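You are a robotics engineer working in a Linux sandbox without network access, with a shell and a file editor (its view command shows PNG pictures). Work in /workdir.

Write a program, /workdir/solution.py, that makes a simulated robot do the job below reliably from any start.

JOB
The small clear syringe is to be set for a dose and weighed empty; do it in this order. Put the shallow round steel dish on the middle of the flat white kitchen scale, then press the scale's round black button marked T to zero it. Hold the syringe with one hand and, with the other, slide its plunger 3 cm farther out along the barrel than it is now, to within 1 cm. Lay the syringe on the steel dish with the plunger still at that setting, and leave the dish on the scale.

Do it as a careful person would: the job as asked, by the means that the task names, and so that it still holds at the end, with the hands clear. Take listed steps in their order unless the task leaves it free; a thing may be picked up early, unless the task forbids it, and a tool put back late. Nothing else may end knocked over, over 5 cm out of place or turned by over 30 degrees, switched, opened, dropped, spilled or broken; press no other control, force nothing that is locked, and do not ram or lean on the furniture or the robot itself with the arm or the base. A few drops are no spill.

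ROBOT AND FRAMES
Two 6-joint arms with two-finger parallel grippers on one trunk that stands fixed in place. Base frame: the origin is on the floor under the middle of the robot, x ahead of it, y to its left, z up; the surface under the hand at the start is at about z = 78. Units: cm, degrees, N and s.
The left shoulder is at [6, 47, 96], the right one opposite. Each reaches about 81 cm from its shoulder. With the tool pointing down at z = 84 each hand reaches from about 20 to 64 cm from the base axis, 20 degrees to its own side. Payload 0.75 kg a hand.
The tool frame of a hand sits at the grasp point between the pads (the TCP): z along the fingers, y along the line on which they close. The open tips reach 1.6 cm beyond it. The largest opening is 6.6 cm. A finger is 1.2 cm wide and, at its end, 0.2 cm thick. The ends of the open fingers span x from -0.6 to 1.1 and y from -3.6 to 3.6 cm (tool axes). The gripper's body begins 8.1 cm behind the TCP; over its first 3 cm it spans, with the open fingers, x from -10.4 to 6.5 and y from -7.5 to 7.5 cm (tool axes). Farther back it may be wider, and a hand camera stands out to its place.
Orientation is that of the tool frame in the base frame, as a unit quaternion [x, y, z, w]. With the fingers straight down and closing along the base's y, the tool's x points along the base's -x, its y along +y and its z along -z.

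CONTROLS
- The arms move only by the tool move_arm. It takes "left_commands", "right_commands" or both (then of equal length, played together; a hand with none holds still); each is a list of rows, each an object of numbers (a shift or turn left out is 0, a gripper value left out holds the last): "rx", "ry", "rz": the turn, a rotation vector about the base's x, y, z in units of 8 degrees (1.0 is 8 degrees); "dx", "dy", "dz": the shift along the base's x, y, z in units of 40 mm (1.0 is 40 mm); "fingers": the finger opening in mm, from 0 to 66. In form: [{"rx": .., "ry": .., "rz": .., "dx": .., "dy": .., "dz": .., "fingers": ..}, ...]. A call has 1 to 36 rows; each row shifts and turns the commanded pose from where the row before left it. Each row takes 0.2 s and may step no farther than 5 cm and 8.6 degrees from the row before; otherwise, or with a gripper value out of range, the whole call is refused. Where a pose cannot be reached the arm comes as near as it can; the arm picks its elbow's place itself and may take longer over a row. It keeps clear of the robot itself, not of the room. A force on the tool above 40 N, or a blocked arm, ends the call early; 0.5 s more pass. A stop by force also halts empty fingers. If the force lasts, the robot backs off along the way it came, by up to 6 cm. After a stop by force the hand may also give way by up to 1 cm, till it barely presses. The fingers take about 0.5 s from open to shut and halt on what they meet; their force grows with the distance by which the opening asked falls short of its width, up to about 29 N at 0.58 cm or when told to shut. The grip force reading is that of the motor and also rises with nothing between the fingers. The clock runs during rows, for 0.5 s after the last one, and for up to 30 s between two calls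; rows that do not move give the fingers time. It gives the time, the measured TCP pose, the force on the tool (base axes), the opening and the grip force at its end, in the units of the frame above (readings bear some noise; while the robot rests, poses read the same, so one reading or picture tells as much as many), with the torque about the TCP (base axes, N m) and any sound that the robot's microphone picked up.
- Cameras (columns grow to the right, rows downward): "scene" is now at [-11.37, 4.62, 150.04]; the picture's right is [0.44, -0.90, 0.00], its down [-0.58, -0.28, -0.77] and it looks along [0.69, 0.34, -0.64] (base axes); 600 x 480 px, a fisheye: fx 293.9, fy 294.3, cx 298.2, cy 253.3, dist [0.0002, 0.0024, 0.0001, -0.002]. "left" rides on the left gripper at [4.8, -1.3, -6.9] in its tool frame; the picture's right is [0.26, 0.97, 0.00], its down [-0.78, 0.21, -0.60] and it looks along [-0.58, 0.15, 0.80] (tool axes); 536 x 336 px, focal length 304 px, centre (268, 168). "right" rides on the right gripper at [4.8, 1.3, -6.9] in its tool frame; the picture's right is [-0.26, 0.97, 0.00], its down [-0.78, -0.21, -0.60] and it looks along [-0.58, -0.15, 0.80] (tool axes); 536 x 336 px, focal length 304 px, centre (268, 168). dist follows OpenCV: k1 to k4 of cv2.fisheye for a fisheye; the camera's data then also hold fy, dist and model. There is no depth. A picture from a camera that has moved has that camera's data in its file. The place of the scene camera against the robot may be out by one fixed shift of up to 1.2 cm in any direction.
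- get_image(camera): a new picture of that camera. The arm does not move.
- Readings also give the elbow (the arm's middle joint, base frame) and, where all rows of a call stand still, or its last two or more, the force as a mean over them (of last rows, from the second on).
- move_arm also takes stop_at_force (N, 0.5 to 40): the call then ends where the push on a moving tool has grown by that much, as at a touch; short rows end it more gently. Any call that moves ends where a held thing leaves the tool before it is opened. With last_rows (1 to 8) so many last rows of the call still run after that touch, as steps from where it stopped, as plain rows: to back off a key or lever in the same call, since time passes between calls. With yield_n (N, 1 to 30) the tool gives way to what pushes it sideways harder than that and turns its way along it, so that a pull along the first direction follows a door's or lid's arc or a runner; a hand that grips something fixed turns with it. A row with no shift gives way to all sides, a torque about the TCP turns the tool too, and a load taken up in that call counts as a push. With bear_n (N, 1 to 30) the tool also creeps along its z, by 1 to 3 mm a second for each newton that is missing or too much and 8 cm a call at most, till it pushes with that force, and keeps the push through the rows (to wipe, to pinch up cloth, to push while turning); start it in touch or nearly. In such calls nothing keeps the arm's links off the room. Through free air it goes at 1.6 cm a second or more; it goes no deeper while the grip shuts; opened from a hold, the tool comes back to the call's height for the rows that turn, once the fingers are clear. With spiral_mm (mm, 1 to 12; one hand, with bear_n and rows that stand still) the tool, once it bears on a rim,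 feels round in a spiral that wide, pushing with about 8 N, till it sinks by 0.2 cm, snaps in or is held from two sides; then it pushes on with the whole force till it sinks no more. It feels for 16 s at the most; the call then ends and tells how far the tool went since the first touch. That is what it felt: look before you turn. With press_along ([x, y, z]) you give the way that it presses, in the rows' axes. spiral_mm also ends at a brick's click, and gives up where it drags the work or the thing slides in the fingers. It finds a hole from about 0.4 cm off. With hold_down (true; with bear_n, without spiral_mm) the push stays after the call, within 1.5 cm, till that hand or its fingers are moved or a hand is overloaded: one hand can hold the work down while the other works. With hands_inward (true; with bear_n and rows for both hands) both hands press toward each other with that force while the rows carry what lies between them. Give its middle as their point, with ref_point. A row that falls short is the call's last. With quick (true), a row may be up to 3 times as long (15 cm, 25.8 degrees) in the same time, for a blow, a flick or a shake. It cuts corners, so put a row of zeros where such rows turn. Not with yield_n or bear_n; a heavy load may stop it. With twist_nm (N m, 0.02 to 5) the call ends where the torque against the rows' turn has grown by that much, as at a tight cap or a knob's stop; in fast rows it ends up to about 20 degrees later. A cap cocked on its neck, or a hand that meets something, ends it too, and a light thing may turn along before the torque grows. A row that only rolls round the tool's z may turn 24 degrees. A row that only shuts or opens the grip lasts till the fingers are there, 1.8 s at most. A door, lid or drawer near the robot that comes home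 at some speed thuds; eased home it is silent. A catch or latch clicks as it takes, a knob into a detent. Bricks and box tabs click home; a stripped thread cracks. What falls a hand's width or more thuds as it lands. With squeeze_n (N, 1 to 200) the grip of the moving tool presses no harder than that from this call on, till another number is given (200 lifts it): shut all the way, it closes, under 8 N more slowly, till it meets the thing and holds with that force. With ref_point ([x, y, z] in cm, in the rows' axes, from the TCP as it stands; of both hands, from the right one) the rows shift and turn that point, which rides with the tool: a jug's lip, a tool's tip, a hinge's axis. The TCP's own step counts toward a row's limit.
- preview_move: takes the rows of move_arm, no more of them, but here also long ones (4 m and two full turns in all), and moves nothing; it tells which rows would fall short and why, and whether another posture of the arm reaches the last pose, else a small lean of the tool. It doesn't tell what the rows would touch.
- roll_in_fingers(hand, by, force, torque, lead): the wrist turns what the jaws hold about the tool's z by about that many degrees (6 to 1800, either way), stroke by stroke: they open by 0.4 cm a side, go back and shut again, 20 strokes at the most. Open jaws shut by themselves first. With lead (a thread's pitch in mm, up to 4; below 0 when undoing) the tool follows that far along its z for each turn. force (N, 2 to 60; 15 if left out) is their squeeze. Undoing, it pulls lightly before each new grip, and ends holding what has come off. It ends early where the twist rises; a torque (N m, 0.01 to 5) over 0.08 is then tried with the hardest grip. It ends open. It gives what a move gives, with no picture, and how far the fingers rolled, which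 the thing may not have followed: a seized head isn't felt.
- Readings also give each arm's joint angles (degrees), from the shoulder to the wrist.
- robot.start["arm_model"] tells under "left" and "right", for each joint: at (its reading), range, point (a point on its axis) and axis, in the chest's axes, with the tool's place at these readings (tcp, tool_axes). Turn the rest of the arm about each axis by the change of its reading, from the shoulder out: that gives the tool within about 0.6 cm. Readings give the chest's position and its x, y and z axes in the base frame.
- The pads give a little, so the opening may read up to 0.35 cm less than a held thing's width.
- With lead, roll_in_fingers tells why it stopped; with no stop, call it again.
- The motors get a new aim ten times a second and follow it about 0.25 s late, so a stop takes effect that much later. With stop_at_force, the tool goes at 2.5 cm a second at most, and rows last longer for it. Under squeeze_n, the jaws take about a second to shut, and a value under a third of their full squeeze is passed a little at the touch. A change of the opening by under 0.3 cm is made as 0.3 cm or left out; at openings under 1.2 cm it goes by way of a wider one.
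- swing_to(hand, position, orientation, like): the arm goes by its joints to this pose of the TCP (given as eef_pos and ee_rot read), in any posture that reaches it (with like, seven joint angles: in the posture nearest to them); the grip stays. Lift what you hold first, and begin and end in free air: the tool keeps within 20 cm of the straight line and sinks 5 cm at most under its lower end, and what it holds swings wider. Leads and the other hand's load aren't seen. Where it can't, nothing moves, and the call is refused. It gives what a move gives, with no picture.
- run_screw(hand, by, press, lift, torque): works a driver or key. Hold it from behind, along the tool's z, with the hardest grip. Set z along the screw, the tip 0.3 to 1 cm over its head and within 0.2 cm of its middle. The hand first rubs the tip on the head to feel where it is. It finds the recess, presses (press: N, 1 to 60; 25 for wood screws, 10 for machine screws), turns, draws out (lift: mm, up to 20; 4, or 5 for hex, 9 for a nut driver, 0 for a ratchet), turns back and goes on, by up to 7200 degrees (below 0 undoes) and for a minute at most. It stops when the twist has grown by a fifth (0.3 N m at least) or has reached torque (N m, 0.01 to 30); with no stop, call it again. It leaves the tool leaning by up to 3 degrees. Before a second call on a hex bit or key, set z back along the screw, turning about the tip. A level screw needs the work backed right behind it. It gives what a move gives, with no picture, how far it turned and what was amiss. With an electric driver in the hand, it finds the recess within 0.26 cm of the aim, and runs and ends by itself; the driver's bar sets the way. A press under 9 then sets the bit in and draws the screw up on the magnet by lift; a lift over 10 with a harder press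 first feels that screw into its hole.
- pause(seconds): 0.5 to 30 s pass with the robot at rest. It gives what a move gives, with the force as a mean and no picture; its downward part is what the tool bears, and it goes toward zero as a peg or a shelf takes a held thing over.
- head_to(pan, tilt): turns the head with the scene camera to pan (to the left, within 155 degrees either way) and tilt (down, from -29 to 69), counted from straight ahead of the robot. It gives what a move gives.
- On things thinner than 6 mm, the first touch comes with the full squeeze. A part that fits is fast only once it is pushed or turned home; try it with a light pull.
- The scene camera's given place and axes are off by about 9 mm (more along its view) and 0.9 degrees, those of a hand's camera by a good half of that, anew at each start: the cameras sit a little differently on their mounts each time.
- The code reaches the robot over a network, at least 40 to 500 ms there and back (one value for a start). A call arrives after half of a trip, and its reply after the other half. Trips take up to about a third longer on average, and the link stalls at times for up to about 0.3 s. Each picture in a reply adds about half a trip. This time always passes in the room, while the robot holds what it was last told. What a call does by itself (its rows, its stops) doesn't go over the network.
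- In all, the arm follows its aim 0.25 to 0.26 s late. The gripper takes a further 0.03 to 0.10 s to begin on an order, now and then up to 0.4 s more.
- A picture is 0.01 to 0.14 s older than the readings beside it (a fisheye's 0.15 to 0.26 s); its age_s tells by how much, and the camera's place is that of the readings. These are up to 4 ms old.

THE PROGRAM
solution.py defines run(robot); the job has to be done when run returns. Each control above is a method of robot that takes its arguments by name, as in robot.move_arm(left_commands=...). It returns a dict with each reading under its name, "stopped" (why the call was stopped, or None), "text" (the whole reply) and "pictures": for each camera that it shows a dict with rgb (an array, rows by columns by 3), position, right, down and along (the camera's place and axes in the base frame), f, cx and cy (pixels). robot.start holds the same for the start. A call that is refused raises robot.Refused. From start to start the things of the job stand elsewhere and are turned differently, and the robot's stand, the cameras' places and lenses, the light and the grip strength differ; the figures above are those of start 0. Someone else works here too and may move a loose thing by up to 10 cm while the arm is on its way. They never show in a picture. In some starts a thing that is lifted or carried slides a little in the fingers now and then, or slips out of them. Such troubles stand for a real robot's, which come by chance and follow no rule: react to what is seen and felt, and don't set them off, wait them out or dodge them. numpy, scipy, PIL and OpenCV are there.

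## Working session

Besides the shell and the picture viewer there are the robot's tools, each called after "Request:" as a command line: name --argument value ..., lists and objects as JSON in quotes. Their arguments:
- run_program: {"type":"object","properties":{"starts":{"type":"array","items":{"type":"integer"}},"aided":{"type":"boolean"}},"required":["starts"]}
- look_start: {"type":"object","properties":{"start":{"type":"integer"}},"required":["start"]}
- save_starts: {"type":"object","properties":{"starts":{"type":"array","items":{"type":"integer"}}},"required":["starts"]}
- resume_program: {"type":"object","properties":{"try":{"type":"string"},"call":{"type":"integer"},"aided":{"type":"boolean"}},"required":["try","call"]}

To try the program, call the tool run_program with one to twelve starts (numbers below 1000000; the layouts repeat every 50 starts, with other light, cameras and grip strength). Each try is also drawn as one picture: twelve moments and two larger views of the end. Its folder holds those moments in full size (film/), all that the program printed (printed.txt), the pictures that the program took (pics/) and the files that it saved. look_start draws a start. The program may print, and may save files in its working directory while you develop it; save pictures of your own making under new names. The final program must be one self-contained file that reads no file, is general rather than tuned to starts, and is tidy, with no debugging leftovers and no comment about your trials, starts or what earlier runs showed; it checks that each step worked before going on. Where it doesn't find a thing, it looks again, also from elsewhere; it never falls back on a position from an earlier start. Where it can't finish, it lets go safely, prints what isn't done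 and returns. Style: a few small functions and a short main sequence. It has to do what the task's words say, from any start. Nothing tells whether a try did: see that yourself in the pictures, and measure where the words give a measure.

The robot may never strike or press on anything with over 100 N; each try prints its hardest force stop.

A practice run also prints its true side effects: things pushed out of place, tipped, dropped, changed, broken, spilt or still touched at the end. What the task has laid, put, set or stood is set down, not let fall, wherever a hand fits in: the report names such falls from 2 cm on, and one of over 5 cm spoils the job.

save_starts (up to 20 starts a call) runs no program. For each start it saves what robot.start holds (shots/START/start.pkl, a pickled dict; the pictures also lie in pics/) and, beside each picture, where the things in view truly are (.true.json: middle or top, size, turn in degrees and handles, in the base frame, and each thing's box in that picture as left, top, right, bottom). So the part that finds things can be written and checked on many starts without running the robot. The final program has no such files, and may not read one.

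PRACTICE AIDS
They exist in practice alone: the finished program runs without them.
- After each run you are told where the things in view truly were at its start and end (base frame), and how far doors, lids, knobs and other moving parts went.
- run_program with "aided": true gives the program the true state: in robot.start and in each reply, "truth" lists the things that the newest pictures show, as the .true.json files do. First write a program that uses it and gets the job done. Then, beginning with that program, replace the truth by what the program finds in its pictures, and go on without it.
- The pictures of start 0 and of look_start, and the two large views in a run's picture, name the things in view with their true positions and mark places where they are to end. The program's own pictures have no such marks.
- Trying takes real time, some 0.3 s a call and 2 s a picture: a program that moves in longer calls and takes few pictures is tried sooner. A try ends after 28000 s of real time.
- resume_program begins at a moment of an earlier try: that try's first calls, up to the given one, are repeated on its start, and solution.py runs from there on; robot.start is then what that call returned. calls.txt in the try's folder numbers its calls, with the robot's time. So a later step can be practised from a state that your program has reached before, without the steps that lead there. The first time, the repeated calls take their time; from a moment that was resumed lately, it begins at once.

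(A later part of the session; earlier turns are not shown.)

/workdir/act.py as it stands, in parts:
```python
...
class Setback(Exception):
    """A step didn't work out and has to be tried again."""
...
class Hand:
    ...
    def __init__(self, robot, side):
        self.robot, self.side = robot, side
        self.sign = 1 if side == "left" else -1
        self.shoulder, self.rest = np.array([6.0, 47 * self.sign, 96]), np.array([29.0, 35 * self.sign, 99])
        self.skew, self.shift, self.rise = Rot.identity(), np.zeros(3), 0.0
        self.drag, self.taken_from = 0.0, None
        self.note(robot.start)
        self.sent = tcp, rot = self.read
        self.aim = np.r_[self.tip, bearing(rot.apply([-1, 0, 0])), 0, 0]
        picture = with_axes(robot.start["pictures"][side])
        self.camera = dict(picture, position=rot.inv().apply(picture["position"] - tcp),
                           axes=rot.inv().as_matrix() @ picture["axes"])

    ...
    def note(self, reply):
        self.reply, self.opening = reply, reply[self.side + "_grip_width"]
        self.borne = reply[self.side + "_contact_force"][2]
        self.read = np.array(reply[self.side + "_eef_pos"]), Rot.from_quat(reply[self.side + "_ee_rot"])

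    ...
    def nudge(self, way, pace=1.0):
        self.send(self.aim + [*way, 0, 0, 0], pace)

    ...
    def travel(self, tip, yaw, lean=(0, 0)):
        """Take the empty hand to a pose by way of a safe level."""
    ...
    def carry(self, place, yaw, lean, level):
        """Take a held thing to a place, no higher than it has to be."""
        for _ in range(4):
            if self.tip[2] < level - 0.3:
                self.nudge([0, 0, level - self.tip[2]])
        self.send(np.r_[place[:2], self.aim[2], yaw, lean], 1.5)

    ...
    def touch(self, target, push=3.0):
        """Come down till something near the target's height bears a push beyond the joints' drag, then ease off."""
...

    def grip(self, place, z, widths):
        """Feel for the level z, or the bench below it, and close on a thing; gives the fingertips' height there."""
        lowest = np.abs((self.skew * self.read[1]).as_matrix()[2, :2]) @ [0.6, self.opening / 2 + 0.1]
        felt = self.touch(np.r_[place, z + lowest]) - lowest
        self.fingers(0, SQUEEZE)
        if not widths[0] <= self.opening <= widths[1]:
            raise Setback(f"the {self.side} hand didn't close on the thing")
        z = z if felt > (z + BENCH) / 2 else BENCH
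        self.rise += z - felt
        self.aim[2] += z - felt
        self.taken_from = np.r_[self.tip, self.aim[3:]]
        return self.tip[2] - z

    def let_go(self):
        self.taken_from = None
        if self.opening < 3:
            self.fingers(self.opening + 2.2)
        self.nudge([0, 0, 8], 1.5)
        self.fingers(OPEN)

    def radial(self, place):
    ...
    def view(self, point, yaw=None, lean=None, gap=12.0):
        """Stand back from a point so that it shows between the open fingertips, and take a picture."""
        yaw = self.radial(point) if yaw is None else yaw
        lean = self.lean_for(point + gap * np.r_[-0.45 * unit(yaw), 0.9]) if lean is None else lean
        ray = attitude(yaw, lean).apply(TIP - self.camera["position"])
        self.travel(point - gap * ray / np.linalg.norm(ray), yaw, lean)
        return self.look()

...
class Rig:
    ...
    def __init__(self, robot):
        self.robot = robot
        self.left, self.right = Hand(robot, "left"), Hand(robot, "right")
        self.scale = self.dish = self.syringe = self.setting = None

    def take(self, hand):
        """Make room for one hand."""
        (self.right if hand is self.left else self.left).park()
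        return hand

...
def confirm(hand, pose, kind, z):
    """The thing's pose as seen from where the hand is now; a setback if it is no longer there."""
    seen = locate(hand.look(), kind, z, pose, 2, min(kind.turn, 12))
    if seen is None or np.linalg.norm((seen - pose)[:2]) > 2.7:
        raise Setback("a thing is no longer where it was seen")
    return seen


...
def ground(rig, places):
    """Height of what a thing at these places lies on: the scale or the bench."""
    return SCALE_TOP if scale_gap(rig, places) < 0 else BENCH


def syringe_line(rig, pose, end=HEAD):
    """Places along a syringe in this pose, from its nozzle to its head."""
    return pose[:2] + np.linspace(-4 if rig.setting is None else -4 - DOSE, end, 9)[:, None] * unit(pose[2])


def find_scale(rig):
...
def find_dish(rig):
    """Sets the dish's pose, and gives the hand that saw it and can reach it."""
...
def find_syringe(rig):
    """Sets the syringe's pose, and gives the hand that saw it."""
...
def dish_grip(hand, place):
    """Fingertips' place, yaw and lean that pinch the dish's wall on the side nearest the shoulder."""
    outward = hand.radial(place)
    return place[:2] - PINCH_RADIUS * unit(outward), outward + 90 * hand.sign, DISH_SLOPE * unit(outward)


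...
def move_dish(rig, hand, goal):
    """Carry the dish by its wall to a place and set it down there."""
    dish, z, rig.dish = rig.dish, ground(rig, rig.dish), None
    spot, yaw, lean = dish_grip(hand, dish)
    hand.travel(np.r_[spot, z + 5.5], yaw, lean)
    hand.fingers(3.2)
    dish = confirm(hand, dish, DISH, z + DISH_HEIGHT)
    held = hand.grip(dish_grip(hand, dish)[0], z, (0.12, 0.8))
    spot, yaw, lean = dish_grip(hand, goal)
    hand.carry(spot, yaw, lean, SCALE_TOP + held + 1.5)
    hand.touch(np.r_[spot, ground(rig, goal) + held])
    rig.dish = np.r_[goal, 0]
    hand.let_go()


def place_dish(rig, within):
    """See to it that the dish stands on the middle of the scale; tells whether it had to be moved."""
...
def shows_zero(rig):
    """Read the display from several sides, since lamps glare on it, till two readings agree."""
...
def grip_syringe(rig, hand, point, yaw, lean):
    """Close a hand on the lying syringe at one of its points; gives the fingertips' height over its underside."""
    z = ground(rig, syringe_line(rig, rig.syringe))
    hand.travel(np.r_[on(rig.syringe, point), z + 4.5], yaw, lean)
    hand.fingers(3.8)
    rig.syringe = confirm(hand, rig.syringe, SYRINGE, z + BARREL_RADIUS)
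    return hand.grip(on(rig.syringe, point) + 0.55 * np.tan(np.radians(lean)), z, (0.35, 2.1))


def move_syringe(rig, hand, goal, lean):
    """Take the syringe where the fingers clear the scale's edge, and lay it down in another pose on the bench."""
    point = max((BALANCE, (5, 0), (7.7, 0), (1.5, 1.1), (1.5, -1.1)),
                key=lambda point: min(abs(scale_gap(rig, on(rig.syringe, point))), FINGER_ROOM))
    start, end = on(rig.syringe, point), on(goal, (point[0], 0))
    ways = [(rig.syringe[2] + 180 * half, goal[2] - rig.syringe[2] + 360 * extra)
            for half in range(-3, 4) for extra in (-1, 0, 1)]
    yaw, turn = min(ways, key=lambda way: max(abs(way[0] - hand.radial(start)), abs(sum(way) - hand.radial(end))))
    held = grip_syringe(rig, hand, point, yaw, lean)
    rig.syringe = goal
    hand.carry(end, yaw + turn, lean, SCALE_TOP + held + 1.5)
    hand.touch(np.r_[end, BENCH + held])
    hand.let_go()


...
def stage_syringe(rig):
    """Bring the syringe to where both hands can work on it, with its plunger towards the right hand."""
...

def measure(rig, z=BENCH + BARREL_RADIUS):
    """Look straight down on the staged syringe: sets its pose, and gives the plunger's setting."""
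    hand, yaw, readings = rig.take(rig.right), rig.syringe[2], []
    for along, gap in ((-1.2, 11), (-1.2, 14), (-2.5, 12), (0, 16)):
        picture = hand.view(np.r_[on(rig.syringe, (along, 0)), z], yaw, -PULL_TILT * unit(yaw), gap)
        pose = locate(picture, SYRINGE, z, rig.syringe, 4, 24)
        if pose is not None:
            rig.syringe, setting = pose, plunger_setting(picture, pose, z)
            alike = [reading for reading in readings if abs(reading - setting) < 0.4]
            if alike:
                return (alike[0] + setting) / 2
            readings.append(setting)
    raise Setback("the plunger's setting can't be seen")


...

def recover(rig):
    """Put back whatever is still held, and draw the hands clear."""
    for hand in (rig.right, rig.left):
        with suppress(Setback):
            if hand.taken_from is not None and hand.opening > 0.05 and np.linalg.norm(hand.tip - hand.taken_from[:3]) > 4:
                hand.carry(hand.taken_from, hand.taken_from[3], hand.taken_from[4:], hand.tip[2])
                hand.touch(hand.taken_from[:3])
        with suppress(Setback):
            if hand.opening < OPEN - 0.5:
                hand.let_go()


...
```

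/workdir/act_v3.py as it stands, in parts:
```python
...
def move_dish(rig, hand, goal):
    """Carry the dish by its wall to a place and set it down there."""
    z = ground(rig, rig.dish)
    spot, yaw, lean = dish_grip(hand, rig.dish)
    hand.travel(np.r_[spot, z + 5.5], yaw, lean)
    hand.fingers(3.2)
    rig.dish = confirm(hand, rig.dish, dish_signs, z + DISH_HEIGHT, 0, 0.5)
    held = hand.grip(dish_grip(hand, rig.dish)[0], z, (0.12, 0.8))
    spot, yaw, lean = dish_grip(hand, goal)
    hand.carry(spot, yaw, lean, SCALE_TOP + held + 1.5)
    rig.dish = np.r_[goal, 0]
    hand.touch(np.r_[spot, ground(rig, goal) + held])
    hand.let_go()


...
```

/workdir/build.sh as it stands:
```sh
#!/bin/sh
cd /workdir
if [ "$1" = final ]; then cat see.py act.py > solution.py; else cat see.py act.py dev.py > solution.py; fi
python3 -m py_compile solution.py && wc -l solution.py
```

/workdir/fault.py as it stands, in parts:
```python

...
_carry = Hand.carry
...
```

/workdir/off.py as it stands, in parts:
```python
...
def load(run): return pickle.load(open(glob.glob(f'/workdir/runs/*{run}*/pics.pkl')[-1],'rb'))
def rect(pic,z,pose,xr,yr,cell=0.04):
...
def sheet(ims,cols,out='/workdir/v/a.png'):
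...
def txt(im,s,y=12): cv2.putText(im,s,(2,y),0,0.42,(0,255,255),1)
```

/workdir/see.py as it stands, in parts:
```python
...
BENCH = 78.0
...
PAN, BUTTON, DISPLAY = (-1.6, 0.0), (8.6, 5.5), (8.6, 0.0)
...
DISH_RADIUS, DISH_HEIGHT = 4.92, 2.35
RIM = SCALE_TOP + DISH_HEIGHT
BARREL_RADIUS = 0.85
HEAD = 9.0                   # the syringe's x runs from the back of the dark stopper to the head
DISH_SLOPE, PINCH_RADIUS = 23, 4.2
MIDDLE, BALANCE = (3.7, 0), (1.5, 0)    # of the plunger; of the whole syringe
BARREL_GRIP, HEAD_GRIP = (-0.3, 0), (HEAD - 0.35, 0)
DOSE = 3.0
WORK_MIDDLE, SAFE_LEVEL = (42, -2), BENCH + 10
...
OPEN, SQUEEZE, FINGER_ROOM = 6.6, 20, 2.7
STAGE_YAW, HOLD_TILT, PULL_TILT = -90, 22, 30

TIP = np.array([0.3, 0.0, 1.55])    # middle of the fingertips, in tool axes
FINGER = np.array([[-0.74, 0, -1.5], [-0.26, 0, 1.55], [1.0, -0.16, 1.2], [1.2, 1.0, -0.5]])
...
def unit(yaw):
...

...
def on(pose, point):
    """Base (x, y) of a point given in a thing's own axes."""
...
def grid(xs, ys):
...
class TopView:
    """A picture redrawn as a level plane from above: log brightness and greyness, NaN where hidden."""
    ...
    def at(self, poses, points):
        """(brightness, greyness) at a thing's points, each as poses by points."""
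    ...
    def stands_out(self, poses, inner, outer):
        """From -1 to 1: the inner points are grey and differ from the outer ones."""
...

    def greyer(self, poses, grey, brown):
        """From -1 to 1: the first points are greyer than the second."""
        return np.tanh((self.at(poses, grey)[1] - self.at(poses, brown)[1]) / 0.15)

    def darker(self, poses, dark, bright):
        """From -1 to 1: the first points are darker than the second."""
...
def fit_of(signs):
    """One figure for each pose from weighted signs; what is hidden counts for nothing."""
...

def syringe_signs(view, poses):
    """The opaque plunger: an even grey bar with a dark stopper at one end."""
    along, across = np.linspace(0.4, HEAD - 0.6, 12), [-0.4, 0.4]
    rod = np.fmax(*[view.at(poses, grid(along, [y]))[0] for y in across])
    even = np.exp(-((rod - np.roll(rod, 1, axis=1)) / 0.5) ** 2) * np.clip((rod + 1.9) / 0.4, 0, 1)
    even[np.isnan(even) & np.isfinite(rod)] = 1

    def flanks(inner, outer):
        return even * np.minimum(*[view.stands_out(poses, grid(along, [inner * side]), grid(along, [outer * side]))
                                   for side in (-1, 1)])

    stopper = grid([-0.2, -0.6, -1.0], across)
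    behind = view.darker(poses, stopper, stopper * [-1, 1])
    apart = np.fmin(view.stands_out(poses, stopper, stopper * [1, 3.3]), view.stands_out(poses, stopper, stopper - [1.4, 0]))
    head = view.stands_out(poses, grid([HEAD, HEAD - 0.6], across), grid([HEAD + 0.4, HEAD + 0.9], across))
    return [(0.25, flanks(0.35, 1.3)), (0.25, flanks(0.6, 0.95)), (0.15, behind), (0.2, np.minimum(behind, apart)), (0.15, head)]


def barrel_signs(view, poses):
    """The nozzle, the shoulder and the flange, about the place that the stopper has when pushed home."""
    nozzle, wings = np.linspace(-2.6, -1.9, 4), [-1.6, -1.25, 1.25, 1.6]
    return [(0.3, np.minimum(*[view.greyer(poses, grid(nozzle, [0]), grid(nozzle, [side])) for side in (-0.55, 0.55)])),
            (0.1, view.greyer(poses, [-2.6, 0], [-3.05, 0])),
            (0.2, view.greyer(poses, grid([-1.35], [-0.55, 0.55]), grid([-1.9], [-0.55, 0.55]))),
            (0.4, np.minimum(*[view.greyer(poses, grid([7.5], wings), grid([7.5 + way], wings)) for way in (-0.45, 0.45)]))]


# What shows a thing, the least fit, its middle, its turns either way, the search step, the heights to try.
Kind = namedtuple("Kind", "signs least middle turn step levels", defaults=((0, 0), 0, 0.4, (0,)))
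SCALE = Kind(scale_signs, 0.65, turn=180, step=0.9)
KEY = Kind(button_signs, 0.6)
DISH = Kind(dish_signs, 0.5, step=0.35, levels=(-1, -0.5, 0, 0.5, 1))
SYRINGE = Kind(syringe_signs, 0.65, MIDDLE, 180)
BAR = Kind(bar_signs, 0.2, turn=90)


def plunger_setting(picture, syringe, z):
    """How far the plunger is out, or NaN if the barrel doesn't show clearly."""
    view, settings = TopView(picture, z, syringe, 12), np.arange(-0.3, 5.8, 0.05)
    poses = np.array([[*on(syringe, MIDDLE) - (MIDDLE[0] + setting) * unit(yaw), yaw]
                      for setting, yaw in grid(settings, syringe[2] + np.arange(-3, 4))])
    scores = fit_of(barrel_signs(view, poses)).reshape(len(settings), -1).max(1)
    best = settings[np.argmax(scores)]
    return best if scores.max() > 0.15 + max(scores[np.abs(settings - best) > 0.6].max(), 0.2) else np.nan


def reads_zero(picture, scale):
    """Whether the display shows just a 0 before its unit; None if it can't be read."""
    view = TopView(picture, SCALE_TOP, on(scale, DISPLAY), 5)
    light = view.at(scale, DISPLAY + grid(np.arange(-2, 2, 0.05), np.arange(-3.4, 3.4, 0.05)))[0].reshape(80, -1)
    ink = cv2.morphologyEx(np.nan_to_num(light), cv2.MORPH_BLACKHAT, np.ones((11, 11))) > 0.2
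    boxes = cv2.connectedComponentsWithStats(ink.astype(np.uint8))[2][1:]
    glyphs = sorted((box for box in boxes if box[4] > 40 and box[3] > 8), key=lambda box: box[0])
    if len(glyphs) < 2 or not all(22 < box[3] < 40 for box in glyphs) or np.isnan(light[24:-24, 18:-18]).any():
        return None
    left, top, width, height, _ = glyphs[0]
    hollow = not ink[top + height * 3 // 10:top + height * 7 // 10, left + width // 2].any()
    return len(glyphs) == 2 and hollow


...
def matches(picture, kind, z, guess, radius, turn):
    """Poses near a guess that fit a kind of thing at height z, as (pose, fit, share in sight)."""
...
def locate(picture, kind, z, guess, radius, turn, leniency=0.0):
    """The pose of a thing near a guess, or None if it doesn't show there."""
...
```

View /workdir/v/a.png

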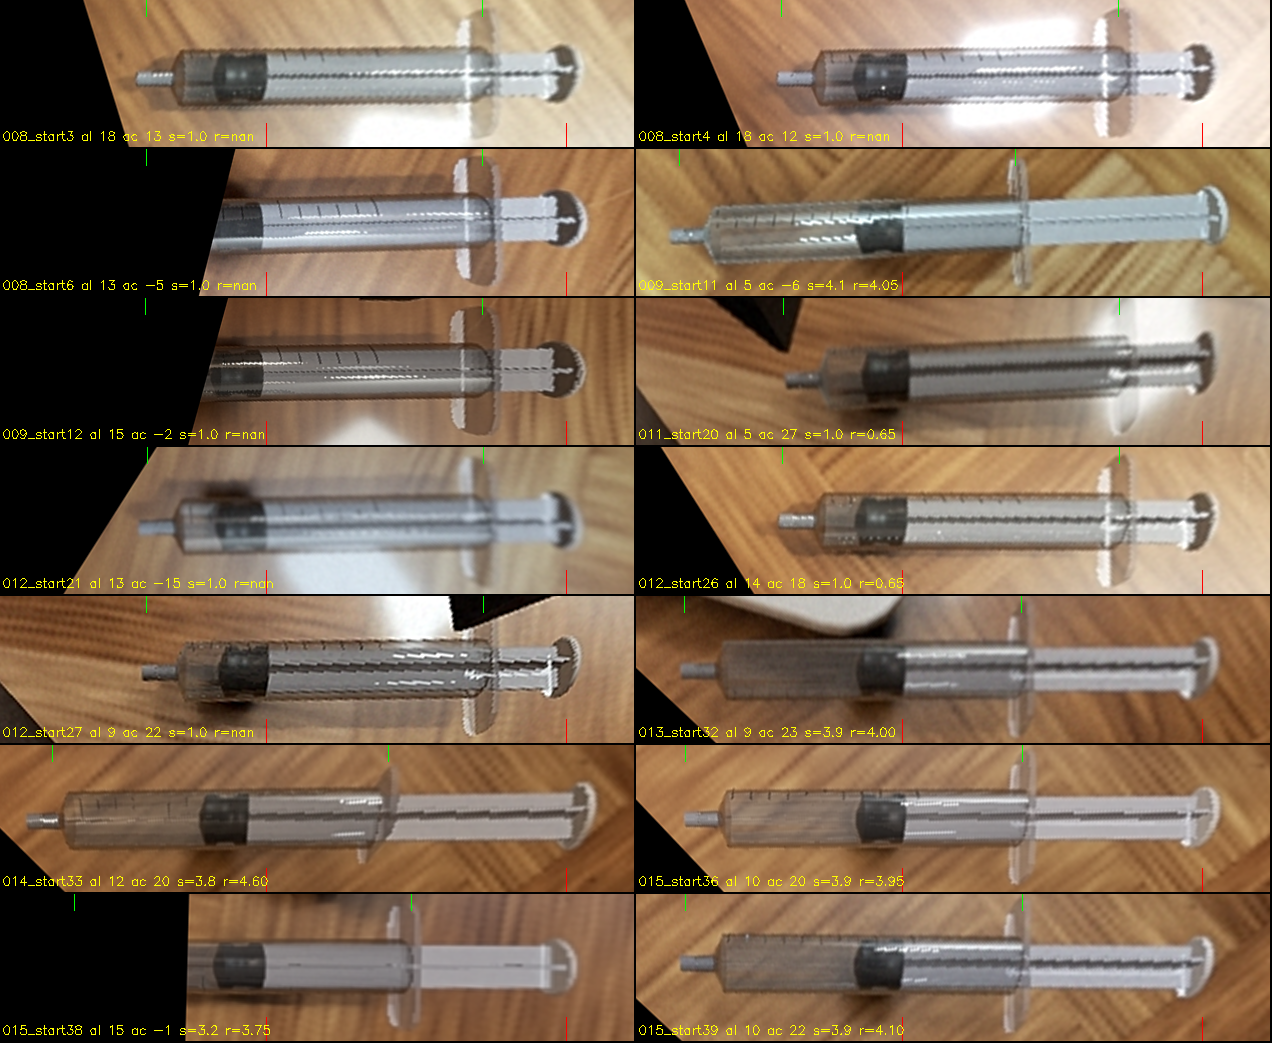

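```bash
cd /workdir && cat > t23.py <<'E'
from off import *
from multiprocessing import Pool
D=pickle.load(open('syr.pkl','rb'))
def tinted(self, poses, inner, outer):
    (light, grey), (light_out, grey_out) = self.at(poses, inner), self.at(poses, outer)
    on_white = np.clip((grey_out + 0.35) / 0.15, 0, 1)
    return np.tanh(((1 - on_white) * (grey - grey_out) + on_white * (light_out - light)) / 0.15)
TopView.tinted=tinted
def stopper_signs(view, poses):
    dark = grid([-0.1, -0.25, -0.6], [-0.4, 0.4])
    return [(1, view.darker(poses, dark, dark * [-1, 1]))]
def nozzle_signs(view, poses):
    nozzle, shoulder = grid(np.linspace(0.2, 0.9, 4), [0]), grid([1.4, 1.7], [-0.55, 0.55])
    def flanked(points, side): 
        return np.minimum(*[view.tinted(poses, points, points + [0, way]) for way in (-side, side)])
    return [(0.35, flanked(nozzle, 0.55)), (0.2, view.tinted(poses, nozzle[:2], nozzle[:2] * [-1, 1])),
            (0.3, view.tinted(poses, shoulder, shoulder * [-1, 1] + [2.3, 0])),
            (0.15, view.tinted(poses, shoulder, shoulder * [1, 2.2]))]
def scan(view, signs, syringe, alongs):
    poses = np.array([[*on(syringe, point), syringe[2]] for point in grid(alongs, np.arange(-0.6, 0.61, 0.1))])
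    return fit_of(signs(view, poses)).reshape(len(alongs), -1).max(1)
def f(k):
    e=D[k]; view=TopView(e['pic'], e['z'], e['pose'], 12)
    backs, tips = np.arange(-1,1,0.05), np.arange(-9.2,-2,0.05)
    b=scan(view, stopper_signs, e['pose'], backs); t=scan(view, nozzle_signs, e['pose'], tips)
    tip=tips[np.argmax(t)]
    return backs[np.argmax(b)]-tip-2.8, t.max(), t[np.abs(tips-tip)>0.6].max(), b.max()
if __name__=='__main__':
  K=[k for k,e in enumerate(D) if e['good'] and e['fit']>0.57 and abs(e['truez']-e['z'])<0.6 and e['args'][1]!=2]
  R=Pool(2).map(f,K)
  pickle.dump((K,R),open('syr_r.pkl','wb'))
  for least,gap in ((0.5,0.1),(0.6,0.1),(0.55,0.2)):
    G={}
    for k,r in zip(K,R):
      e=D[k]; p=e['pose']; ray=np.r_[p[:2],e['z']]-e['pic']['position']; 
      al=np.degrees(np.arctan2(ray[:2]@unit(p[2]),-ray[2]))
      kind='dish' if e['z']>82 else 'staged' if e['args'][1]==4 else f'look {int(np.floor(al/24))*24:+d}'
      G.setdefault((kind,round(e['s']/3-1/3)*3+1),[]).append(r[0]-e['s'] if r[1]>least and r[1]>r[2]+gap else np.nan)
    print(least,gap)
    for k in sorted(G):
      v=np.array(G[k]); ok=v[np.isfinite(v)]
      print(' ',k,len(v),'nan',np.isnan(v).sum(),'med %.2f sd %.2f min %.2f max %.2f bad %d'%(np.median(ok),ok.std(),ok.min(),ok.max(),(abs(ok)>.5).sum()) if len(ok) else '')
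E
OMP_NUM_THREADS=1 python3 t23.py
```

```text
0.5 0.1
  ('dish', 4) 35 nan 15 med -0.11 sd 1.03 min -4.46 max 0.14 bad 5
  ('look +0', 1) 21 nan 4 med -0.10 sd 0.27 min -1.22 max 0.06 bad 1
  ('look +0', 4) 15 nan 4 med -0.29 sd 1.91 min -4.76 max -0.04 bad 4
  ('look +24', 1) 3 nan 1 med -0.15 sd 0.04 min -0.19 max -0.10 bad 0
  ('look +24', 4) 1 nan 0 med 0.02 sd 0.00 min 0.02 max 0.02 bad 0
  ('look -24', 1) 45 nan 9 med -0.15 sd 0.34 min -1.40 max 0.24 bad 3
  ('look -24', 4) 25 nan 2 med -0.11 sd 0.91 min -4.58 max -0.00 bad 2
  ('look -48', 1) 119 nan 44 med 0.25 sd 0.20 min -0.78 max 0.45 bad 2
  ('look -48', 4) 24 nan 7 med 0.19 sd 0.18 min -0.05 max 0.74 bad 1
  ('staged', 1) 87 nan 0 med -0.15 sd 0.08 min -0.35 max 0.05 bad 0
  ('staged', 4) 144 nan 5 med -0.20 sd 0.12 min -0.46 max 0.10 bad 0
0.6 0.1
  ('dish', 4) 35 nan 16 med -0.11 sd 0.50 min -1.40 max 0.14 bad 4
  ('look +0', 1) 21 nan 4 med -0.10 sd 0.27 min -1.22 max 0.06 bad 1
  ('look +0', 4) 15 nan 5 med -0.27 sd 1.90 min -4.76 max -0.04 bad 3
  ('look +24', 1) 3 nan 1 med -0.15 sd 0.04 min -0.19 max -0.10 bad 0
  ('look +24', 4) 1 nan 0 med 0.02 sd 0.00 min 0.02 max 0.02 bad 0
  ('look -24', 1) 45 nan 10 med -0.15 sd 0.28 min -1.31 max 0.24 bad 2
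  ('look -24', 4) 25 nan 3 med -0.11 sd 0.13 min -0.60 max -0.00 bad 1
  ('look -48', 1) 119 nan 44 med 0.25 sd 0.20 min -0.78 max 0.45 bad 2
  ('look -48', 4) 24 nan 7 med 0.19 sd 0.18 min -0.05 max 0.74 bad 1
  ('staged', 1) 87 nan 0 med -0.15 sd 0.08 min -0.35 max 0.05 bad 0
  ('staged', 4) 144 nan 5 med -0.20 sd 0.12 min -0.46 max 0.10 bad 0
0.55 0.2
  ('dish', 4) 35 nan 26 med -0.06 sd 0.08 min -0.15 max 0.14 bad 0
  ('look +0', 1) 21 nan 13 med -0.06 sd 0.07 min -0.19 max 0.06 bad 0
  ('look +0', 4) 15 nan 8 med -0.23 sd 0.08 min -0.30 max -0.04 bad 0
  ('look +24', 1) 3 nan 3 
  ('look +24', 4) 1 nan 0 med 0.02 sd 0.00 min 0.02 max 0.02 bad 0
  ('look -24', 1) 45 nan 22 med -0.15 sd 0.20 min -0.93 max 0.23 bad 1
  ('look -24', 4) 25 nan 3 med -0.11 sd 0.13 min -0.60 max -0.00 bad 1
  ('look -48', 1) 119 nan 95 med 0.25 sd 0.22 min -0.78 max 0.39 bad 1
  ('look -48', 4) 24 nan 20 med 0.36 sd 0.22 min 0.15 max 0.74 bad 1
  ('staged', 1) 87 nan 10 med -0.15 sd 0.08 min -0.35 max 0.05 bad 0
  ('staged', 4) 144 nan 10 med -0.20 sd 0.12 min -0.46 max 0.10 bad 0
```

```bash
cd /workdir && cat > t24.py <<'E'
from off import *
D=pickle.load(open('syr.pkl','rb')); K,R=pickle.load(open('syr_r.pkl','rb'))
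ims=[];seen=set()
for k,r in zip(K,R):
    e=D[k];p=e['pose']
    if not eval(sys.argv[1]): continue
    key=(e['run'][4:],round(e['s']),e['z']>82)
    if key in seen: continue
    seen.add(key)
    im,px=rect(e['pic'],e['z'],p,(-9.5,5),(-1.8,1.8),0.035)
    x=-2.8-r[0]; cv2.line(im,px((x,-1.8)),px((x,-1)),(0,0,255),1)
    txt(im,f"{e['run']} s={e['s']:.1f} r={r[0]:.2f} {r[1]:.2f}/{r[2]:.2f}",12); ims.append(im)
    if len(ims)==27: break
print(len(ims)); sheet(ims,3)
E
python3 t24.py "abs(r[0]-e['s'])>0.5 or r[1]<0.55"
```

```text
27
```

View /workdir/v/a.png

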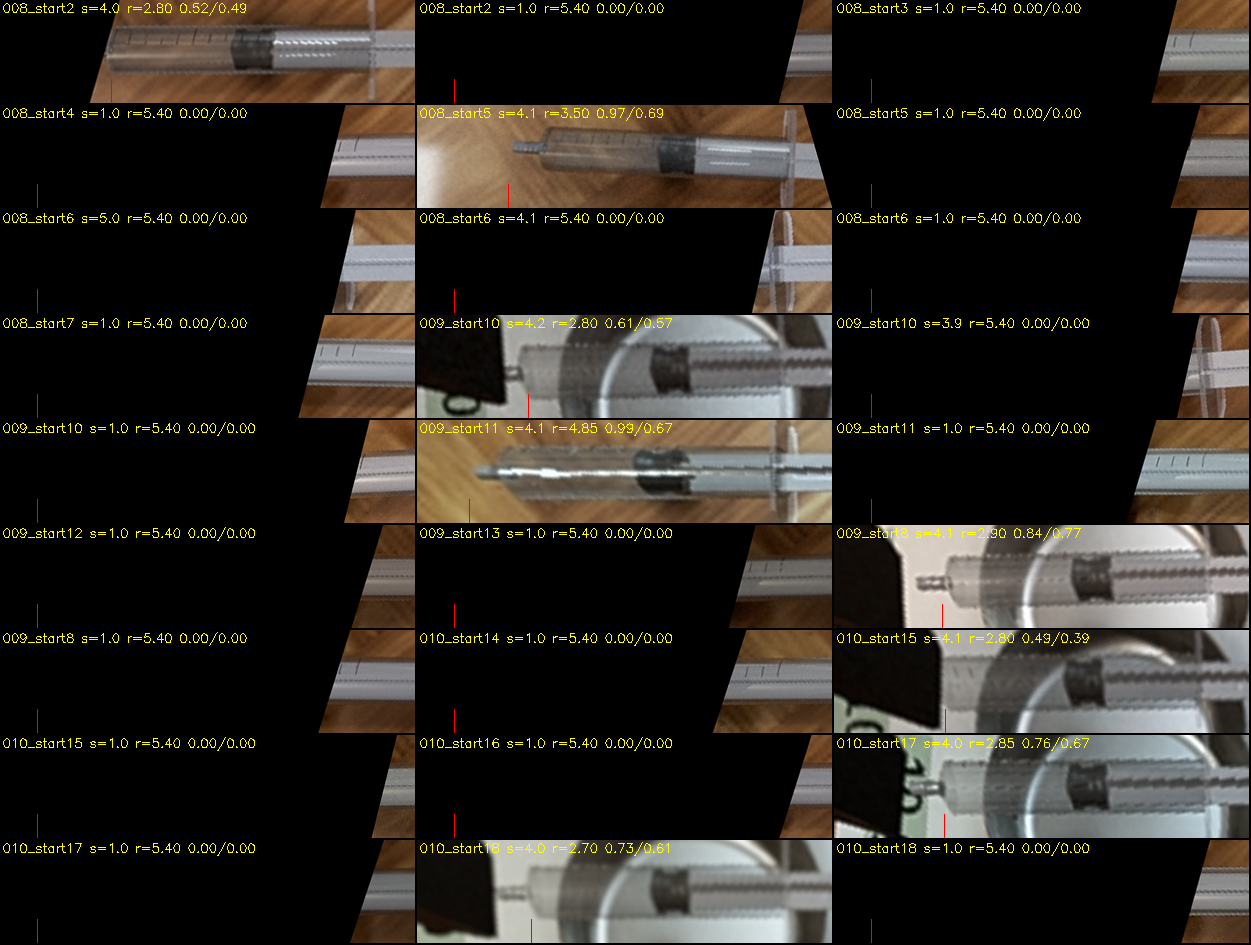

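```bash
cd /workdir && cat > t25.py <<'E'
from off import *
D=pickle.load(open('syr.pkl','rb'))
D=[e for e in D if e['run']>'010']
for name,c in (('bench r1',lambda e:e['args'][1]==1 and e['truez']<79),('raised r1',lambda e:e['args'][1]==1 and e['truez']>=79),('bench r8',lambda e:e['args'][1]==8 and e['truez']<79),('confirm',lambda e:e['args'][1]==2 and e['truez']<79),('confirm raised',lambda e:e['args'][1]==2 and e['truez']>=79),('meas',lambda e:e['args'][1]==4 and e['z']<80),('dish',lambda e:e['z']>82)):
    g=np.sort([e['fit'] for e in D if c(e) and e['good']]); b=np.sort([e['fit'] for e in D if c(e) and not e['good']])[::-1]
    print(name,len(g),g[:8],np.median(g).round(2) if len(g) else '','| false',len(b),b[:8])
print([(e['run'],e['call'],e['pose'].round(0).tolist(),round(float(e['fit']),2)) for e in D if not e['good'] and e['fit']>0.66 and e['args'][1] in(1,8)][:30])
E
python3 t25.py
```

```text
bench r1 93 [0.75 0.75 0.75 0.76 0.77 0.77 0.77 0.78] 0.84 | false 1 [0.55]
raised r1 31 [0.67 0.73 0.73 0.74 0.77 0.78 0.78 0.78] 0.81 | false 16 [0.83 0.82 0.82 0.81 0.81 0.81 0.75 0.74]
bench r8 42 [0.74 0.76 0.76 0.76 0.79 0.79 0.8  0.8 ] 0.85 | false 15 [0.9  0.71 0.7  0.67 0.66 0.64 0.56 0.55]
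confirm 138 [0.78 0.78 0.81 0.82 0.83 0.84 0.84 0.85] 0.93 | false 0 []
confirm raised 32 [0.75 0.75 0.75 0.79 0.79 0.8  0.8  0.8 ] 0.85 | false 8 [0.82 0.62 0.62 0.61 0.61 0.61 0.6  0.56]
meas 237 [0.77 0.77 0.78 0.78 0.78 0.78 0.78 0.78] 0.94 | false 0 []
dish 28 [0.49 0.6  0.63 0.64 0.65 0.66 0.66 0.67] 0.7 | false 114 [0.8  0.67 0.66 0.64 0.63 0.63 0.63 0.62]
[('010_start11', 150, [27.0, -7.0, -89.0], 0.9), ('011_start22', 294, [31.0, -10.0, 79.0], 0.71), ('012_start21', 422, [40.0, 3.0, -99.0], 0.81), ('012_start21', 398, [40.0, 3.0, -99.0], 0.81), ('012_start21', 378, [40.0, 3.0, -99.0], 0.81), ('012_start21', 358, [40.0, 3.0, -99.0], 0.83), ('012_start21', 334, [40.0, 3.0, -99.0], 0.82), ('012_start21', 314, [40.0, 3.0, -99.0], 0.82), ('012_start21', 312, [38.0, -6.0, 76.0], 0.7), ('012_start27', 375, [40.0, -2.0, 83.0], 0.69), ('012_start29', 310, [41.0, -3.0, 88.0], 0.69), ('013_start21', 238, [41.0, 4.0, -97.0], 0.75), ('013_start27', 270, [40.0, -2.0, 83.0], 0.71), ('013_start31', 240, [40.0, -4.0, 89.0], 0.73), ('013_start32', 281, [41.0, -1.0, 95.0], 0.7), ('014_start33', 244, [40.0, -3.0, 79.0], 0.69), ('015_start37', 427, [24.0, -30.0, -1.0], 0.67), ('015_start37', 399, [24.0, -30.0, -0.0], 0.68), ('015_start37', 371, [24.0, -30.0, 2.0], 0.68), ('015_start37', 343, [24.0, -30.0, -0.0], 0.67), ('015_start37', 315, [24.0, -30.0, 2.0], 0.68), ('015_start37', 287, [24.0, -30.0, 1.0], 0.67), ('015_start37', 259, [24.0, -30.0, 1.0], 0.67), ('015_start37', 246, [24.0, -10.0, -171.0], 0.67), ('015_start38', 351, [25.0, -18.0, 90.0], 0.67), ('015_start39', 312, [45.0, 8.0, -57.0], 0.74), ('015_start39', 294, [29.0, -8.0, -182.0], 0.66)]
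```

```bash
cd /workdir && python3 - <<'E'
s=open('see.py').read()
def rep(a,b,n=1):
    global s
    assert s.count(a)==n,(a,s.count(a))
    s=s.replace(a,b)
a=s.index('def syringe_signs'); b=s.index('# What shows a thing')
s=s[:a]+'''def syringe_signs(view, poses):
    """The opaque plunger: an even grey bar with a dark stopper at one end."""
    along, across = np.linspace(0.4, HEAD - 0.6, 12), [-0.4, 0.4]
    stopper = grid([-0.2, -0.6, -1.0], across)
    behind = view.darker(poses, stopper, stopper * [-1, 1])
    apart = np.fmin(*[view.stands_out(poses, stopper, outer) for outer in (stopper * [1, 3.3], stopper - [1.4, 0])])
    head = view.stands_out(poses, grid([HEAD, HEAD - 0.6], across), grid([HEAD + 0.4, HEAD + 0.9], across))
    rod = np.fmax(*[view.at(poses, grid(along, [y]))[0] for y in across])
    even = np.exp(-((rod - np.roll(rod, 1, axis=1)) / 0.5) ** 2) * np.clip((rod + 1.9) / 0.4, 0, 1)
    even[np.isnan(even) & np.isfinite(rod)] = 1
    even *= np.clip(0.6 + 0.6 * np.nan_to_num(behind, nan=1).mean(1, keepdims=True), 0, 1)

    def flanks(inner, outer):
        return even * np.minimum(*[view.stands_out(poses, grid(along, [inner * side]), grid(along, [outer * side]))
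                                   for side in (-1, 1)])

    return [(0.25, flanks(0.35, 1.3)), (0.25, flanks(0.6, 0.95)), (0.15, behind),
            (0.2, np.minimum(behind, apart)), (0.15, head)]


def stopper_signs(view, poses):
    """The back edge of the stopper."""
    dark = grid([-0.1, -0.25, -0.6], [-0.4, 0.4])
    return [(1, view.darker(poses, dark, dark * [-1, 1]))]


def nozzle_signs(view, poses):
    """The barrel's front end, about the nozzle's tip."""
    nozzle, shoulder = grid(np.linspace(0.2, 0.9, 4), [0]), grid([1.4, 1.7], [-0.55, 0.55])
    narrow = np.minimum(*[view.tinted(poses, nozzle, nozzle + [0, side]) for side in (-0.55, 0.55)])
    return [(0.4, narrow), (0.2, view.tinted(poses, nozzle[:2], -nozzle[:2])),
            (0.25, view.tinted(poses, shoulder, [2.3, 0] - shoulder * [1, -1])),
            (0.15, view.tinted(poses, shoulder, shoulder * [1, 2.2]))]


'''+s[b:]
a=s.index('def plunger_setting'); b=s.index('def reads_zero')
s=s[:a]+'''def plunger_setting(picture, syringe, z):
    """How far the plunger is out, from the stopper to the nozzle; NaN if either doesn't show clearly."""
    view, marks = TopView(picture, z, syringe, 12), []
    for signs, alongs in ((stopper_signs, np.arange(-1, 1, 0.05)), (nozzle_signs, np.arange(-9, -2, 0.05))):
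        poses = np.array([[*on(syringe, point), syringe[2]] for point in grid(alongs, np.arange(-0.5, 0.51, 0.1))])
        scores = fit_of(signs(view, poses)).reshape(len(alongs), -1).max(1)
        best = alongs[np.argmax(scores)]
        marks.append(best if scores.max() > 0.1 + max(scores[np.abs(alongs - best) > 0.6].max(), 0.45) else np.nan)
    return marks[0] - marks[1] - NOZZLE


'''+s[b:]
rep('''    def greyer(self, poses, grey, brown):
        """From -1 to 1: the first points are greyer than the second."""
        return np.tanh((self.at(poses, grey)[1] - self.at(poses, brown)[1]) / 0.15)
''','''    def tinted(self, poses, inner, outer):
        """From -1 to 1: the inner points are greyer than the outer ones or, on a white ground, darker."""
        (light, grey), (light_out, grey_out) = self.at(poses, inner), self.at(poses, outer)
        white = np.clip((grey_out + 0.35) / 0.15, 0, 1)
        return np.tanh(((1 - white) * (grey - grey_out) + white * (light_out - light)) / 0.15)
''')
rep('''HEAD = 9.0                   # the syringe's x runs from the back of the dark stopper to the head
''','''HEAD = 9.0                   # the syringe's x runs from the back of the dark stopper to the head
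NOZZLE = 2.65                # from the nozzle's tip to there, with the plunger pushed home
''')
open('see.py','w').write(s)
E
cat > t26.py <<'E'
from off import *
from multiprocessing import Pool
D=pickle.load(open('syr.pkl','rb'))
D=[e for e in D if e['run']>'013']
def f(k):
    e=D[k]; F=matches(e['pic'],SYRINGE,e['z'],*e['args'][:3]); p,fit,s=max(F,key=lambda m:m[1]*np.sqrt(m[2]),default=(np.zeros(3),0,0))
    return p,fit,np.linalg.norm(on(p,MIDDLE)-e['mid'][:2])<3.5 and abs((p[2]-e['yaw']+180)%360-180)<15
R=Pool(2).map(f,range(len(D)))
for e,r in zip(D,R): e['pose'],e['fit'],e['good']=r
for name,c in (('bench r1',lambda e:e['args'][1]==1 and e['truez']<79),('raised r1',lambda e:e['args'][1]==1 and e['truez']>=79),('bench r8',lambda e:e['args'][1]==8 and e['truez']<79),('confirm',lambda e:e['args'][1]==2 and e['truez']<79),('confirm raised',lambda e:e['args'][1]==2 and e['truez']>=79),('meas',lambda e:e['args'][1]==4 and e['z']<80),('dish',lambda e:e['z']>82)):
    g=np.sort([e['fit'] for e in D if c(e) and e['good']]); b=np.sort([e['fit'] for e in D if c(e) and not e['good']])[::-1]
    print(name,len(g),g[:8],np.median(g).round(2) if len(g) else '','| false',len(b),b[:8])
print([(e['run'],e['call'],e['pose'].round(0).tolist(),round(float(e['fit']),2)) for e in D if not e['good'] and e['fit']>0.6][:30])
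E
OMP_NUM_THREADS=1 python3 t26.py
```

```text
bench r1 53 [0.77 0.77 0.78 0.79 0.79 0.79 0.79 0.79] 0.86 | false 1 [0.55]
raised r1 18 [0.73 0.74 0.75 0.76 0.78 0.78 0.78 0.79] 0.79 | false 9 [0.74 0.68 0.68 0.68 0.67 0.67 0.67 0.67]
bench r8 7 [0.8  0.82 0.86 0.86 0.87 0.88 0.9 ] 0.86 | false 9 [0.68 0.66 0.64 0.64 0.56 0.55 0.53 0.48]
confirm 81 [0.78 0.78 0.83 0.84 0.85 0.86 0.86 0.87] 0.93 | false 0 []
confirm raised 20 [0.75 0.75 0.79 0.8  0.82 0.83 0.85 0.85] 0.85 | false 8 [0.82 0.62 0.62 0.61 0.61 0.61 0.6  0.56]
meas 92 [0.87 0.88 0.88 0.89 0.89 0.89 0.89 0.89] 0.93 | false 0 []
dish 14 [0.49 0.5  0.65 0.67 0.68 0.68 0.69 0.69] 0.69 | false 62 [0.65 0.63 0.62 0.6  0.59 0.58 0.58 0.58]
[('013_start21', 236, [23.0, -10.0, 178.0], 0.66), ('013_start21', 233, [40.0, 6.0, -97.0], 0.62), ('013_start27', 270, [40.0, -2.0, 83.0], 0.71), ('013_start30', 233, [26.0, -7.0, 80.0], 0.64), ('013_start31', 240, [41.0, -4.0, 89.0], 0.76), ('013_start32', 387, [46.0, 12.0, -130.0], 0.63), ('013_start32', 281, [41.0, -1.0, 95.0], 0.68), ('014_start32', 296, [29.0, -18.0, 91.0], 0.64), ('014_start32', 291, [46.0, 12.0, -97.0], 0.65), ('014_start33', 244, [40.0, -3.0, 79.0], 0.68), ('015_start37', 435, [24.0, -27.0, -7.0], 0.61), ('015_start37', 427, [24.0, -30.0, -1.0], 0.67), ('015_start37', 407, [24.0, -27.0, -11.0], 0.61), ('015_start37', 399, [24.0, -30.0, -0.0], 0.68), ('015_start37', 371, [24.0, -30.0, 2.0], 0.68), ('015_start37', 351, [24.0, -28.0, -11.0], 0.62), ('015_start37', 343, [24.0, -30.0, -0.0], 0.67), ('015_start37', 323, [24.0, -27.0, -7.0], 0.61), ('015_start37', 315, [24.0, -30.0, 2.0], 0.68), ('015_start37', 287, [24.0, -30.0, 1.0], 0.67), ('015_start37', 267, [24.0, -28.0, -12.0], 0.62), ('015_start37', 259, [24.0, -30.0, 1.0], 0.67), ('015_start37', 246, [24.0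, -10.0, 190.0], 0.7), ('015_start38', 351, [25.0, -18.0, 90.0], 0.64), ('015_start38', 349, [24.0, -10.0, 156.0], 0.66), ('015_start39', 321, [47.0, 7.0, -80.0], 0.82), ('015_start39', 312, [45.0, 8.0, -57.0], 0.74), ('015_start39', 309, [47.0, 8.0, -78.0], 0.62), ('015_start39', 298, [30.0, -22.0, 91.0], 0.6), ('015_start39', 296, [30.0, -7.0, -90.0], 0.61)]
```

```bash
cd /workdir && python3 - <<'E'
s=open('see.py').read()
def rep(a,b,n=1):
    global s
    assert s.count(a)==n,(a,s.count(a))
    s=s.replace(a,b)
rep('''    even *= np.clip(0.6 + 0.6 * np.nan_to_num(behind, nan=1).mean(1, keepdims=True), 0, 1)
''','')
open('see.py','w').write(s)
s=open('act.py').read()
rep("self.drag, self.taken_from = 0.0, None","self.drag, self.load, self.taken_from = 0.0, None, None")
rep("def grip(self, place, z, widths):","def grip(self, thing, place, z, widths):")
rep("        self.taken_from = np.r_[self.tip, self.aim[3:]]\n","        self.load, self.taken_from = thing, np.r_[self.tip, self.aim[3:]]\n")
rep('''    def let_go(self):
        self.taken_from = None
''','''    def let_go(self):
        """Open and lift the hand. The pose of what it held is brought up to date by the way the hand has come."""
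        if self.load is not None:
            turn = self.aim[3] - self.taken_from[3]
            self.load[:] = *on(np.r_[self.tip[:2], turn], self.load[:2] - self.taken_from[:2]), self.load[2] + turn
            self.load = None
''')
rep("self.scale = self.dish = self.syringe = self.setting = None","self.scale = self.dish = self.syringe = None\n        self.drawn, self.wanted = 0.0, None    # how far the plunger is out, and how far it has to be")
rep("-4 if rig.setting is None else -4 - DOSE, end, 9)","-NOZZLE - rig.drawn, end, 9)")
rep('''    dish, z, rig.dish = rig.dish, ground(rig, rig.dish), None
    spot, yaw, lean = dish_grip(hand, dish)
''','''    z = ground(rig, rig.dish)
    spot, yaw, lean = dish_grip(hand, rig.dish)
''')
rep('''    dish = confirm(hand, dish, DISH, z + DISH_HEIGHT)
    held = hand.grip(dish_grip(hand, dish)[0], z, (0.12, 0.8))
''','''    rig.dish = confirm(hand, rig.dish, DISH, z + DISH_HEIGHT)
    held = hand.grip(rig.dish, dish_grip(hand, rig.dish)[0], z, (0.12, 0.8))
''')
rep('''    rig.dish = np.r_[goal, 0]
''','')
rep("hand.grip(on(rig.syringe, point) +","hand.grip(rig.syringe, on(rig.syringe, point) +")
rep('''    rig.syringe = goal
''','')
a=s.index('def measure('); b=s.index('def recover(')
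s=s[:a]+'''def measure(rig, hand, z):
    """Look at the syringe from its side till two readings agree: sets its pose and how far its plunger is out."""
    radial, readings = hand.radial(rig.syringe), []
    across = radial + (rig.syringe[2] - radial) % 180 - 90
    for turn, gap in SIDE_VIEWS:
        picture = hand.view(np.r_[rig.syringe[:2] + 3.5 * unit(across + turn), z], across + turn, gap=gap)
        pose = locate(picture, SYRINGE, z, rig.syringe, 4, 36, leniency=0.08)
        if pose is not None:
            reading = plunger_setting(picture, pose, z)
            alike = [earlier for earlier in readings if abs(earlier - reading) < 0.35]
            if alike:
                rig.syringe, rig.drawn = pose, (alike[0] + reading) / 2
                rig.wanted = rig.wanted or rig.drawn + DOSE
                return
            readings.append(reading)
    raise Setback("the plunger's setting can't be seen")


def slide_plunger(rig, by):
    """The left hand holds the barrel while the right one slides the plunger along it."""
    left, right, yaw = rig.left, rig.right, rig.syringe[2]
    right.travel(np.r_[on(rig.syringe, (HEAD + 6, 0)), SAFE_LEVEL + 2], yaw, -PULL_TILT * unit(yaw))
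    grip_syringe(rig, left, BARREL_GRIP, yaw + 180, HOLD_TILT * unit(yaw))
    grip_syringe(rig, right, HEAD_GRIP, yaw, -PULL_TILT * unit(yaw))
    left.note(right.reply)
    way = np.r_[unit(rig.syringe[2]), 0]
    goal = right.tip - left.tip + by * way
    right.nudge([0, 0, 1.0])
    for _ in range(10):
        error = left.tip + goal - right.tip
        if abs(error @ way) < 0.12:
            break
        right.nudge(np.clip(error, -0.8, 0.8), 0.3)
        left.note(right.reply)
    right.let_go()
    right.nudge(8 * way, 3)
    left.let_go()


def set_dose(rig):
    if rig.wanted is None:
        with suppress(Setback):    # read the plunger before anything can have moved it
            measure(rig, find_syringe(rig), BENCH + BARREL_RADIUS)
    stage_syringe(rig)
    for _ in range(5):
        measure(rig, rig.take(rig.right), BENCH + BARREL_RADIUS)
        if abs(rig.wanted - rig.drawn) < 0.4:
            return
        slide_plunger(rig, rig.wanted - rig.drawn)
    raise Setback("the plunger isn't at its setting")


def lay_syringe(rig):
    """Lay the syringe across the dish's rim."""
    place_dish(rig, 2.2)
    hand, yaw = rig.take(rig.left), rig.syringe[2]
    lean = HOLD_TILT * unit(yaw)
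    held = grip_syringe(rig, hand, BARREL_GRIP, yaw + 180, lean)
    hand.carry(rig.dish, yaw + 180, lean, RIM + held + 1.8)
    rig.dish = confirm(hand, rig.dish, DISH, RIM)
    hand.touch(np.r_[rig.dish[:2] + 0.15 * unit(yaw), RIM + held])
    hand.let_go()


def lies_on_dish(rig):
    """Whether the scale shows a weight, and the syringe lies well balanced on the dish with its plunger still set."""
    find_scale(rig)
    if shows_zero(rig):
        return False
    hand = find_dish(rig)
    if max(np.linalg.norm(rig.dish[:2] - place) for place in (on(rig.scale, PAN), rig.syringe[:2])) > 3.5:
        return False
    with suppress(Setback):
        measure(rig, hand, RIM + BARREL_RADIUS)
        balance = np.linalg.norm(on(rig.syringe, BALANCE) - rig.dish[:2])
        return balance < DISH_RADIUS - 0.5 and abs(rig.wanted - rig.drawn) < 0.65
    return False


def weigh_syringe(rig):
    if rig.wanted is not None and lies_on_dish(rig):
        return
    set_dose(rig)
    lay_syringe(rig)
    if not lies_on_dish(rig):
        raise Setback("the syringe isn't on the dish at its setting")


'''+s[b:]
rep('''            if hand.taken_from is not None and hand.opening > 0.05 and''','''            if hand.load is not None and hand.opening > 0.05 and''')
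open('act.py','w').write(s)
s=open('see.py').read()
rep("STAGE_YAW, HOLD_TILT, PULL_TILT = -90, 22, 30\n","STAGE_YAW, HOLD_TILT, PULL_TILT = -90, 22, 30\nSIDE_VIEWS = ((0, 12), (15, 15), (-15, 13), (30, 11), (-30, 16), (0, 18))    # turn and distance\n")
open('see.py','w').write(s)
E
grep -n "touch(np.r_\[on(rig.syringe, (-0.1" act_v4.py; grep -n "rig.setting" act.py dev.py fault.py
```

```text
488:    hand.touch(np.r_[on(rig.syringe, (-0.1, 0)), RIM + held])
```

```bash
cd /workdir && sed -i 's/rig.dish\[:2\] + 0.15 \* unit(yaw), RIM/rig.dish[:2] - 0.35 * unit(yaw), RIM/' act.py && cat > views.py <<'E'

# ---- development only: record all side views
_measure = measure
_NM = [0]
def measure(rig, hand, z):
    _NM[0] += 1
    _measure(rig, hand, z)
    if _NM[0] == 2: return
    radial = hand.radial(rig.syringe); across = radial + (rig.syringe[2] - radial) % 180 - 90
    for turn, gap in SIDE_VIEWS[2:]:
        picture = hand.view(np.r_[rig.syringe[:2] + 3.5 * unit(across + turn), z], across + turn, gap=gap)
        pose = locate(picture, SYRINGE, z, rig.syringe, 4, 36, leniency=0.08)
        if pose is not None: plunger_setting(picture, pose, z)
E
./build.sh; cat views.py >> solution.py
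```

```text
999 solution.py
```

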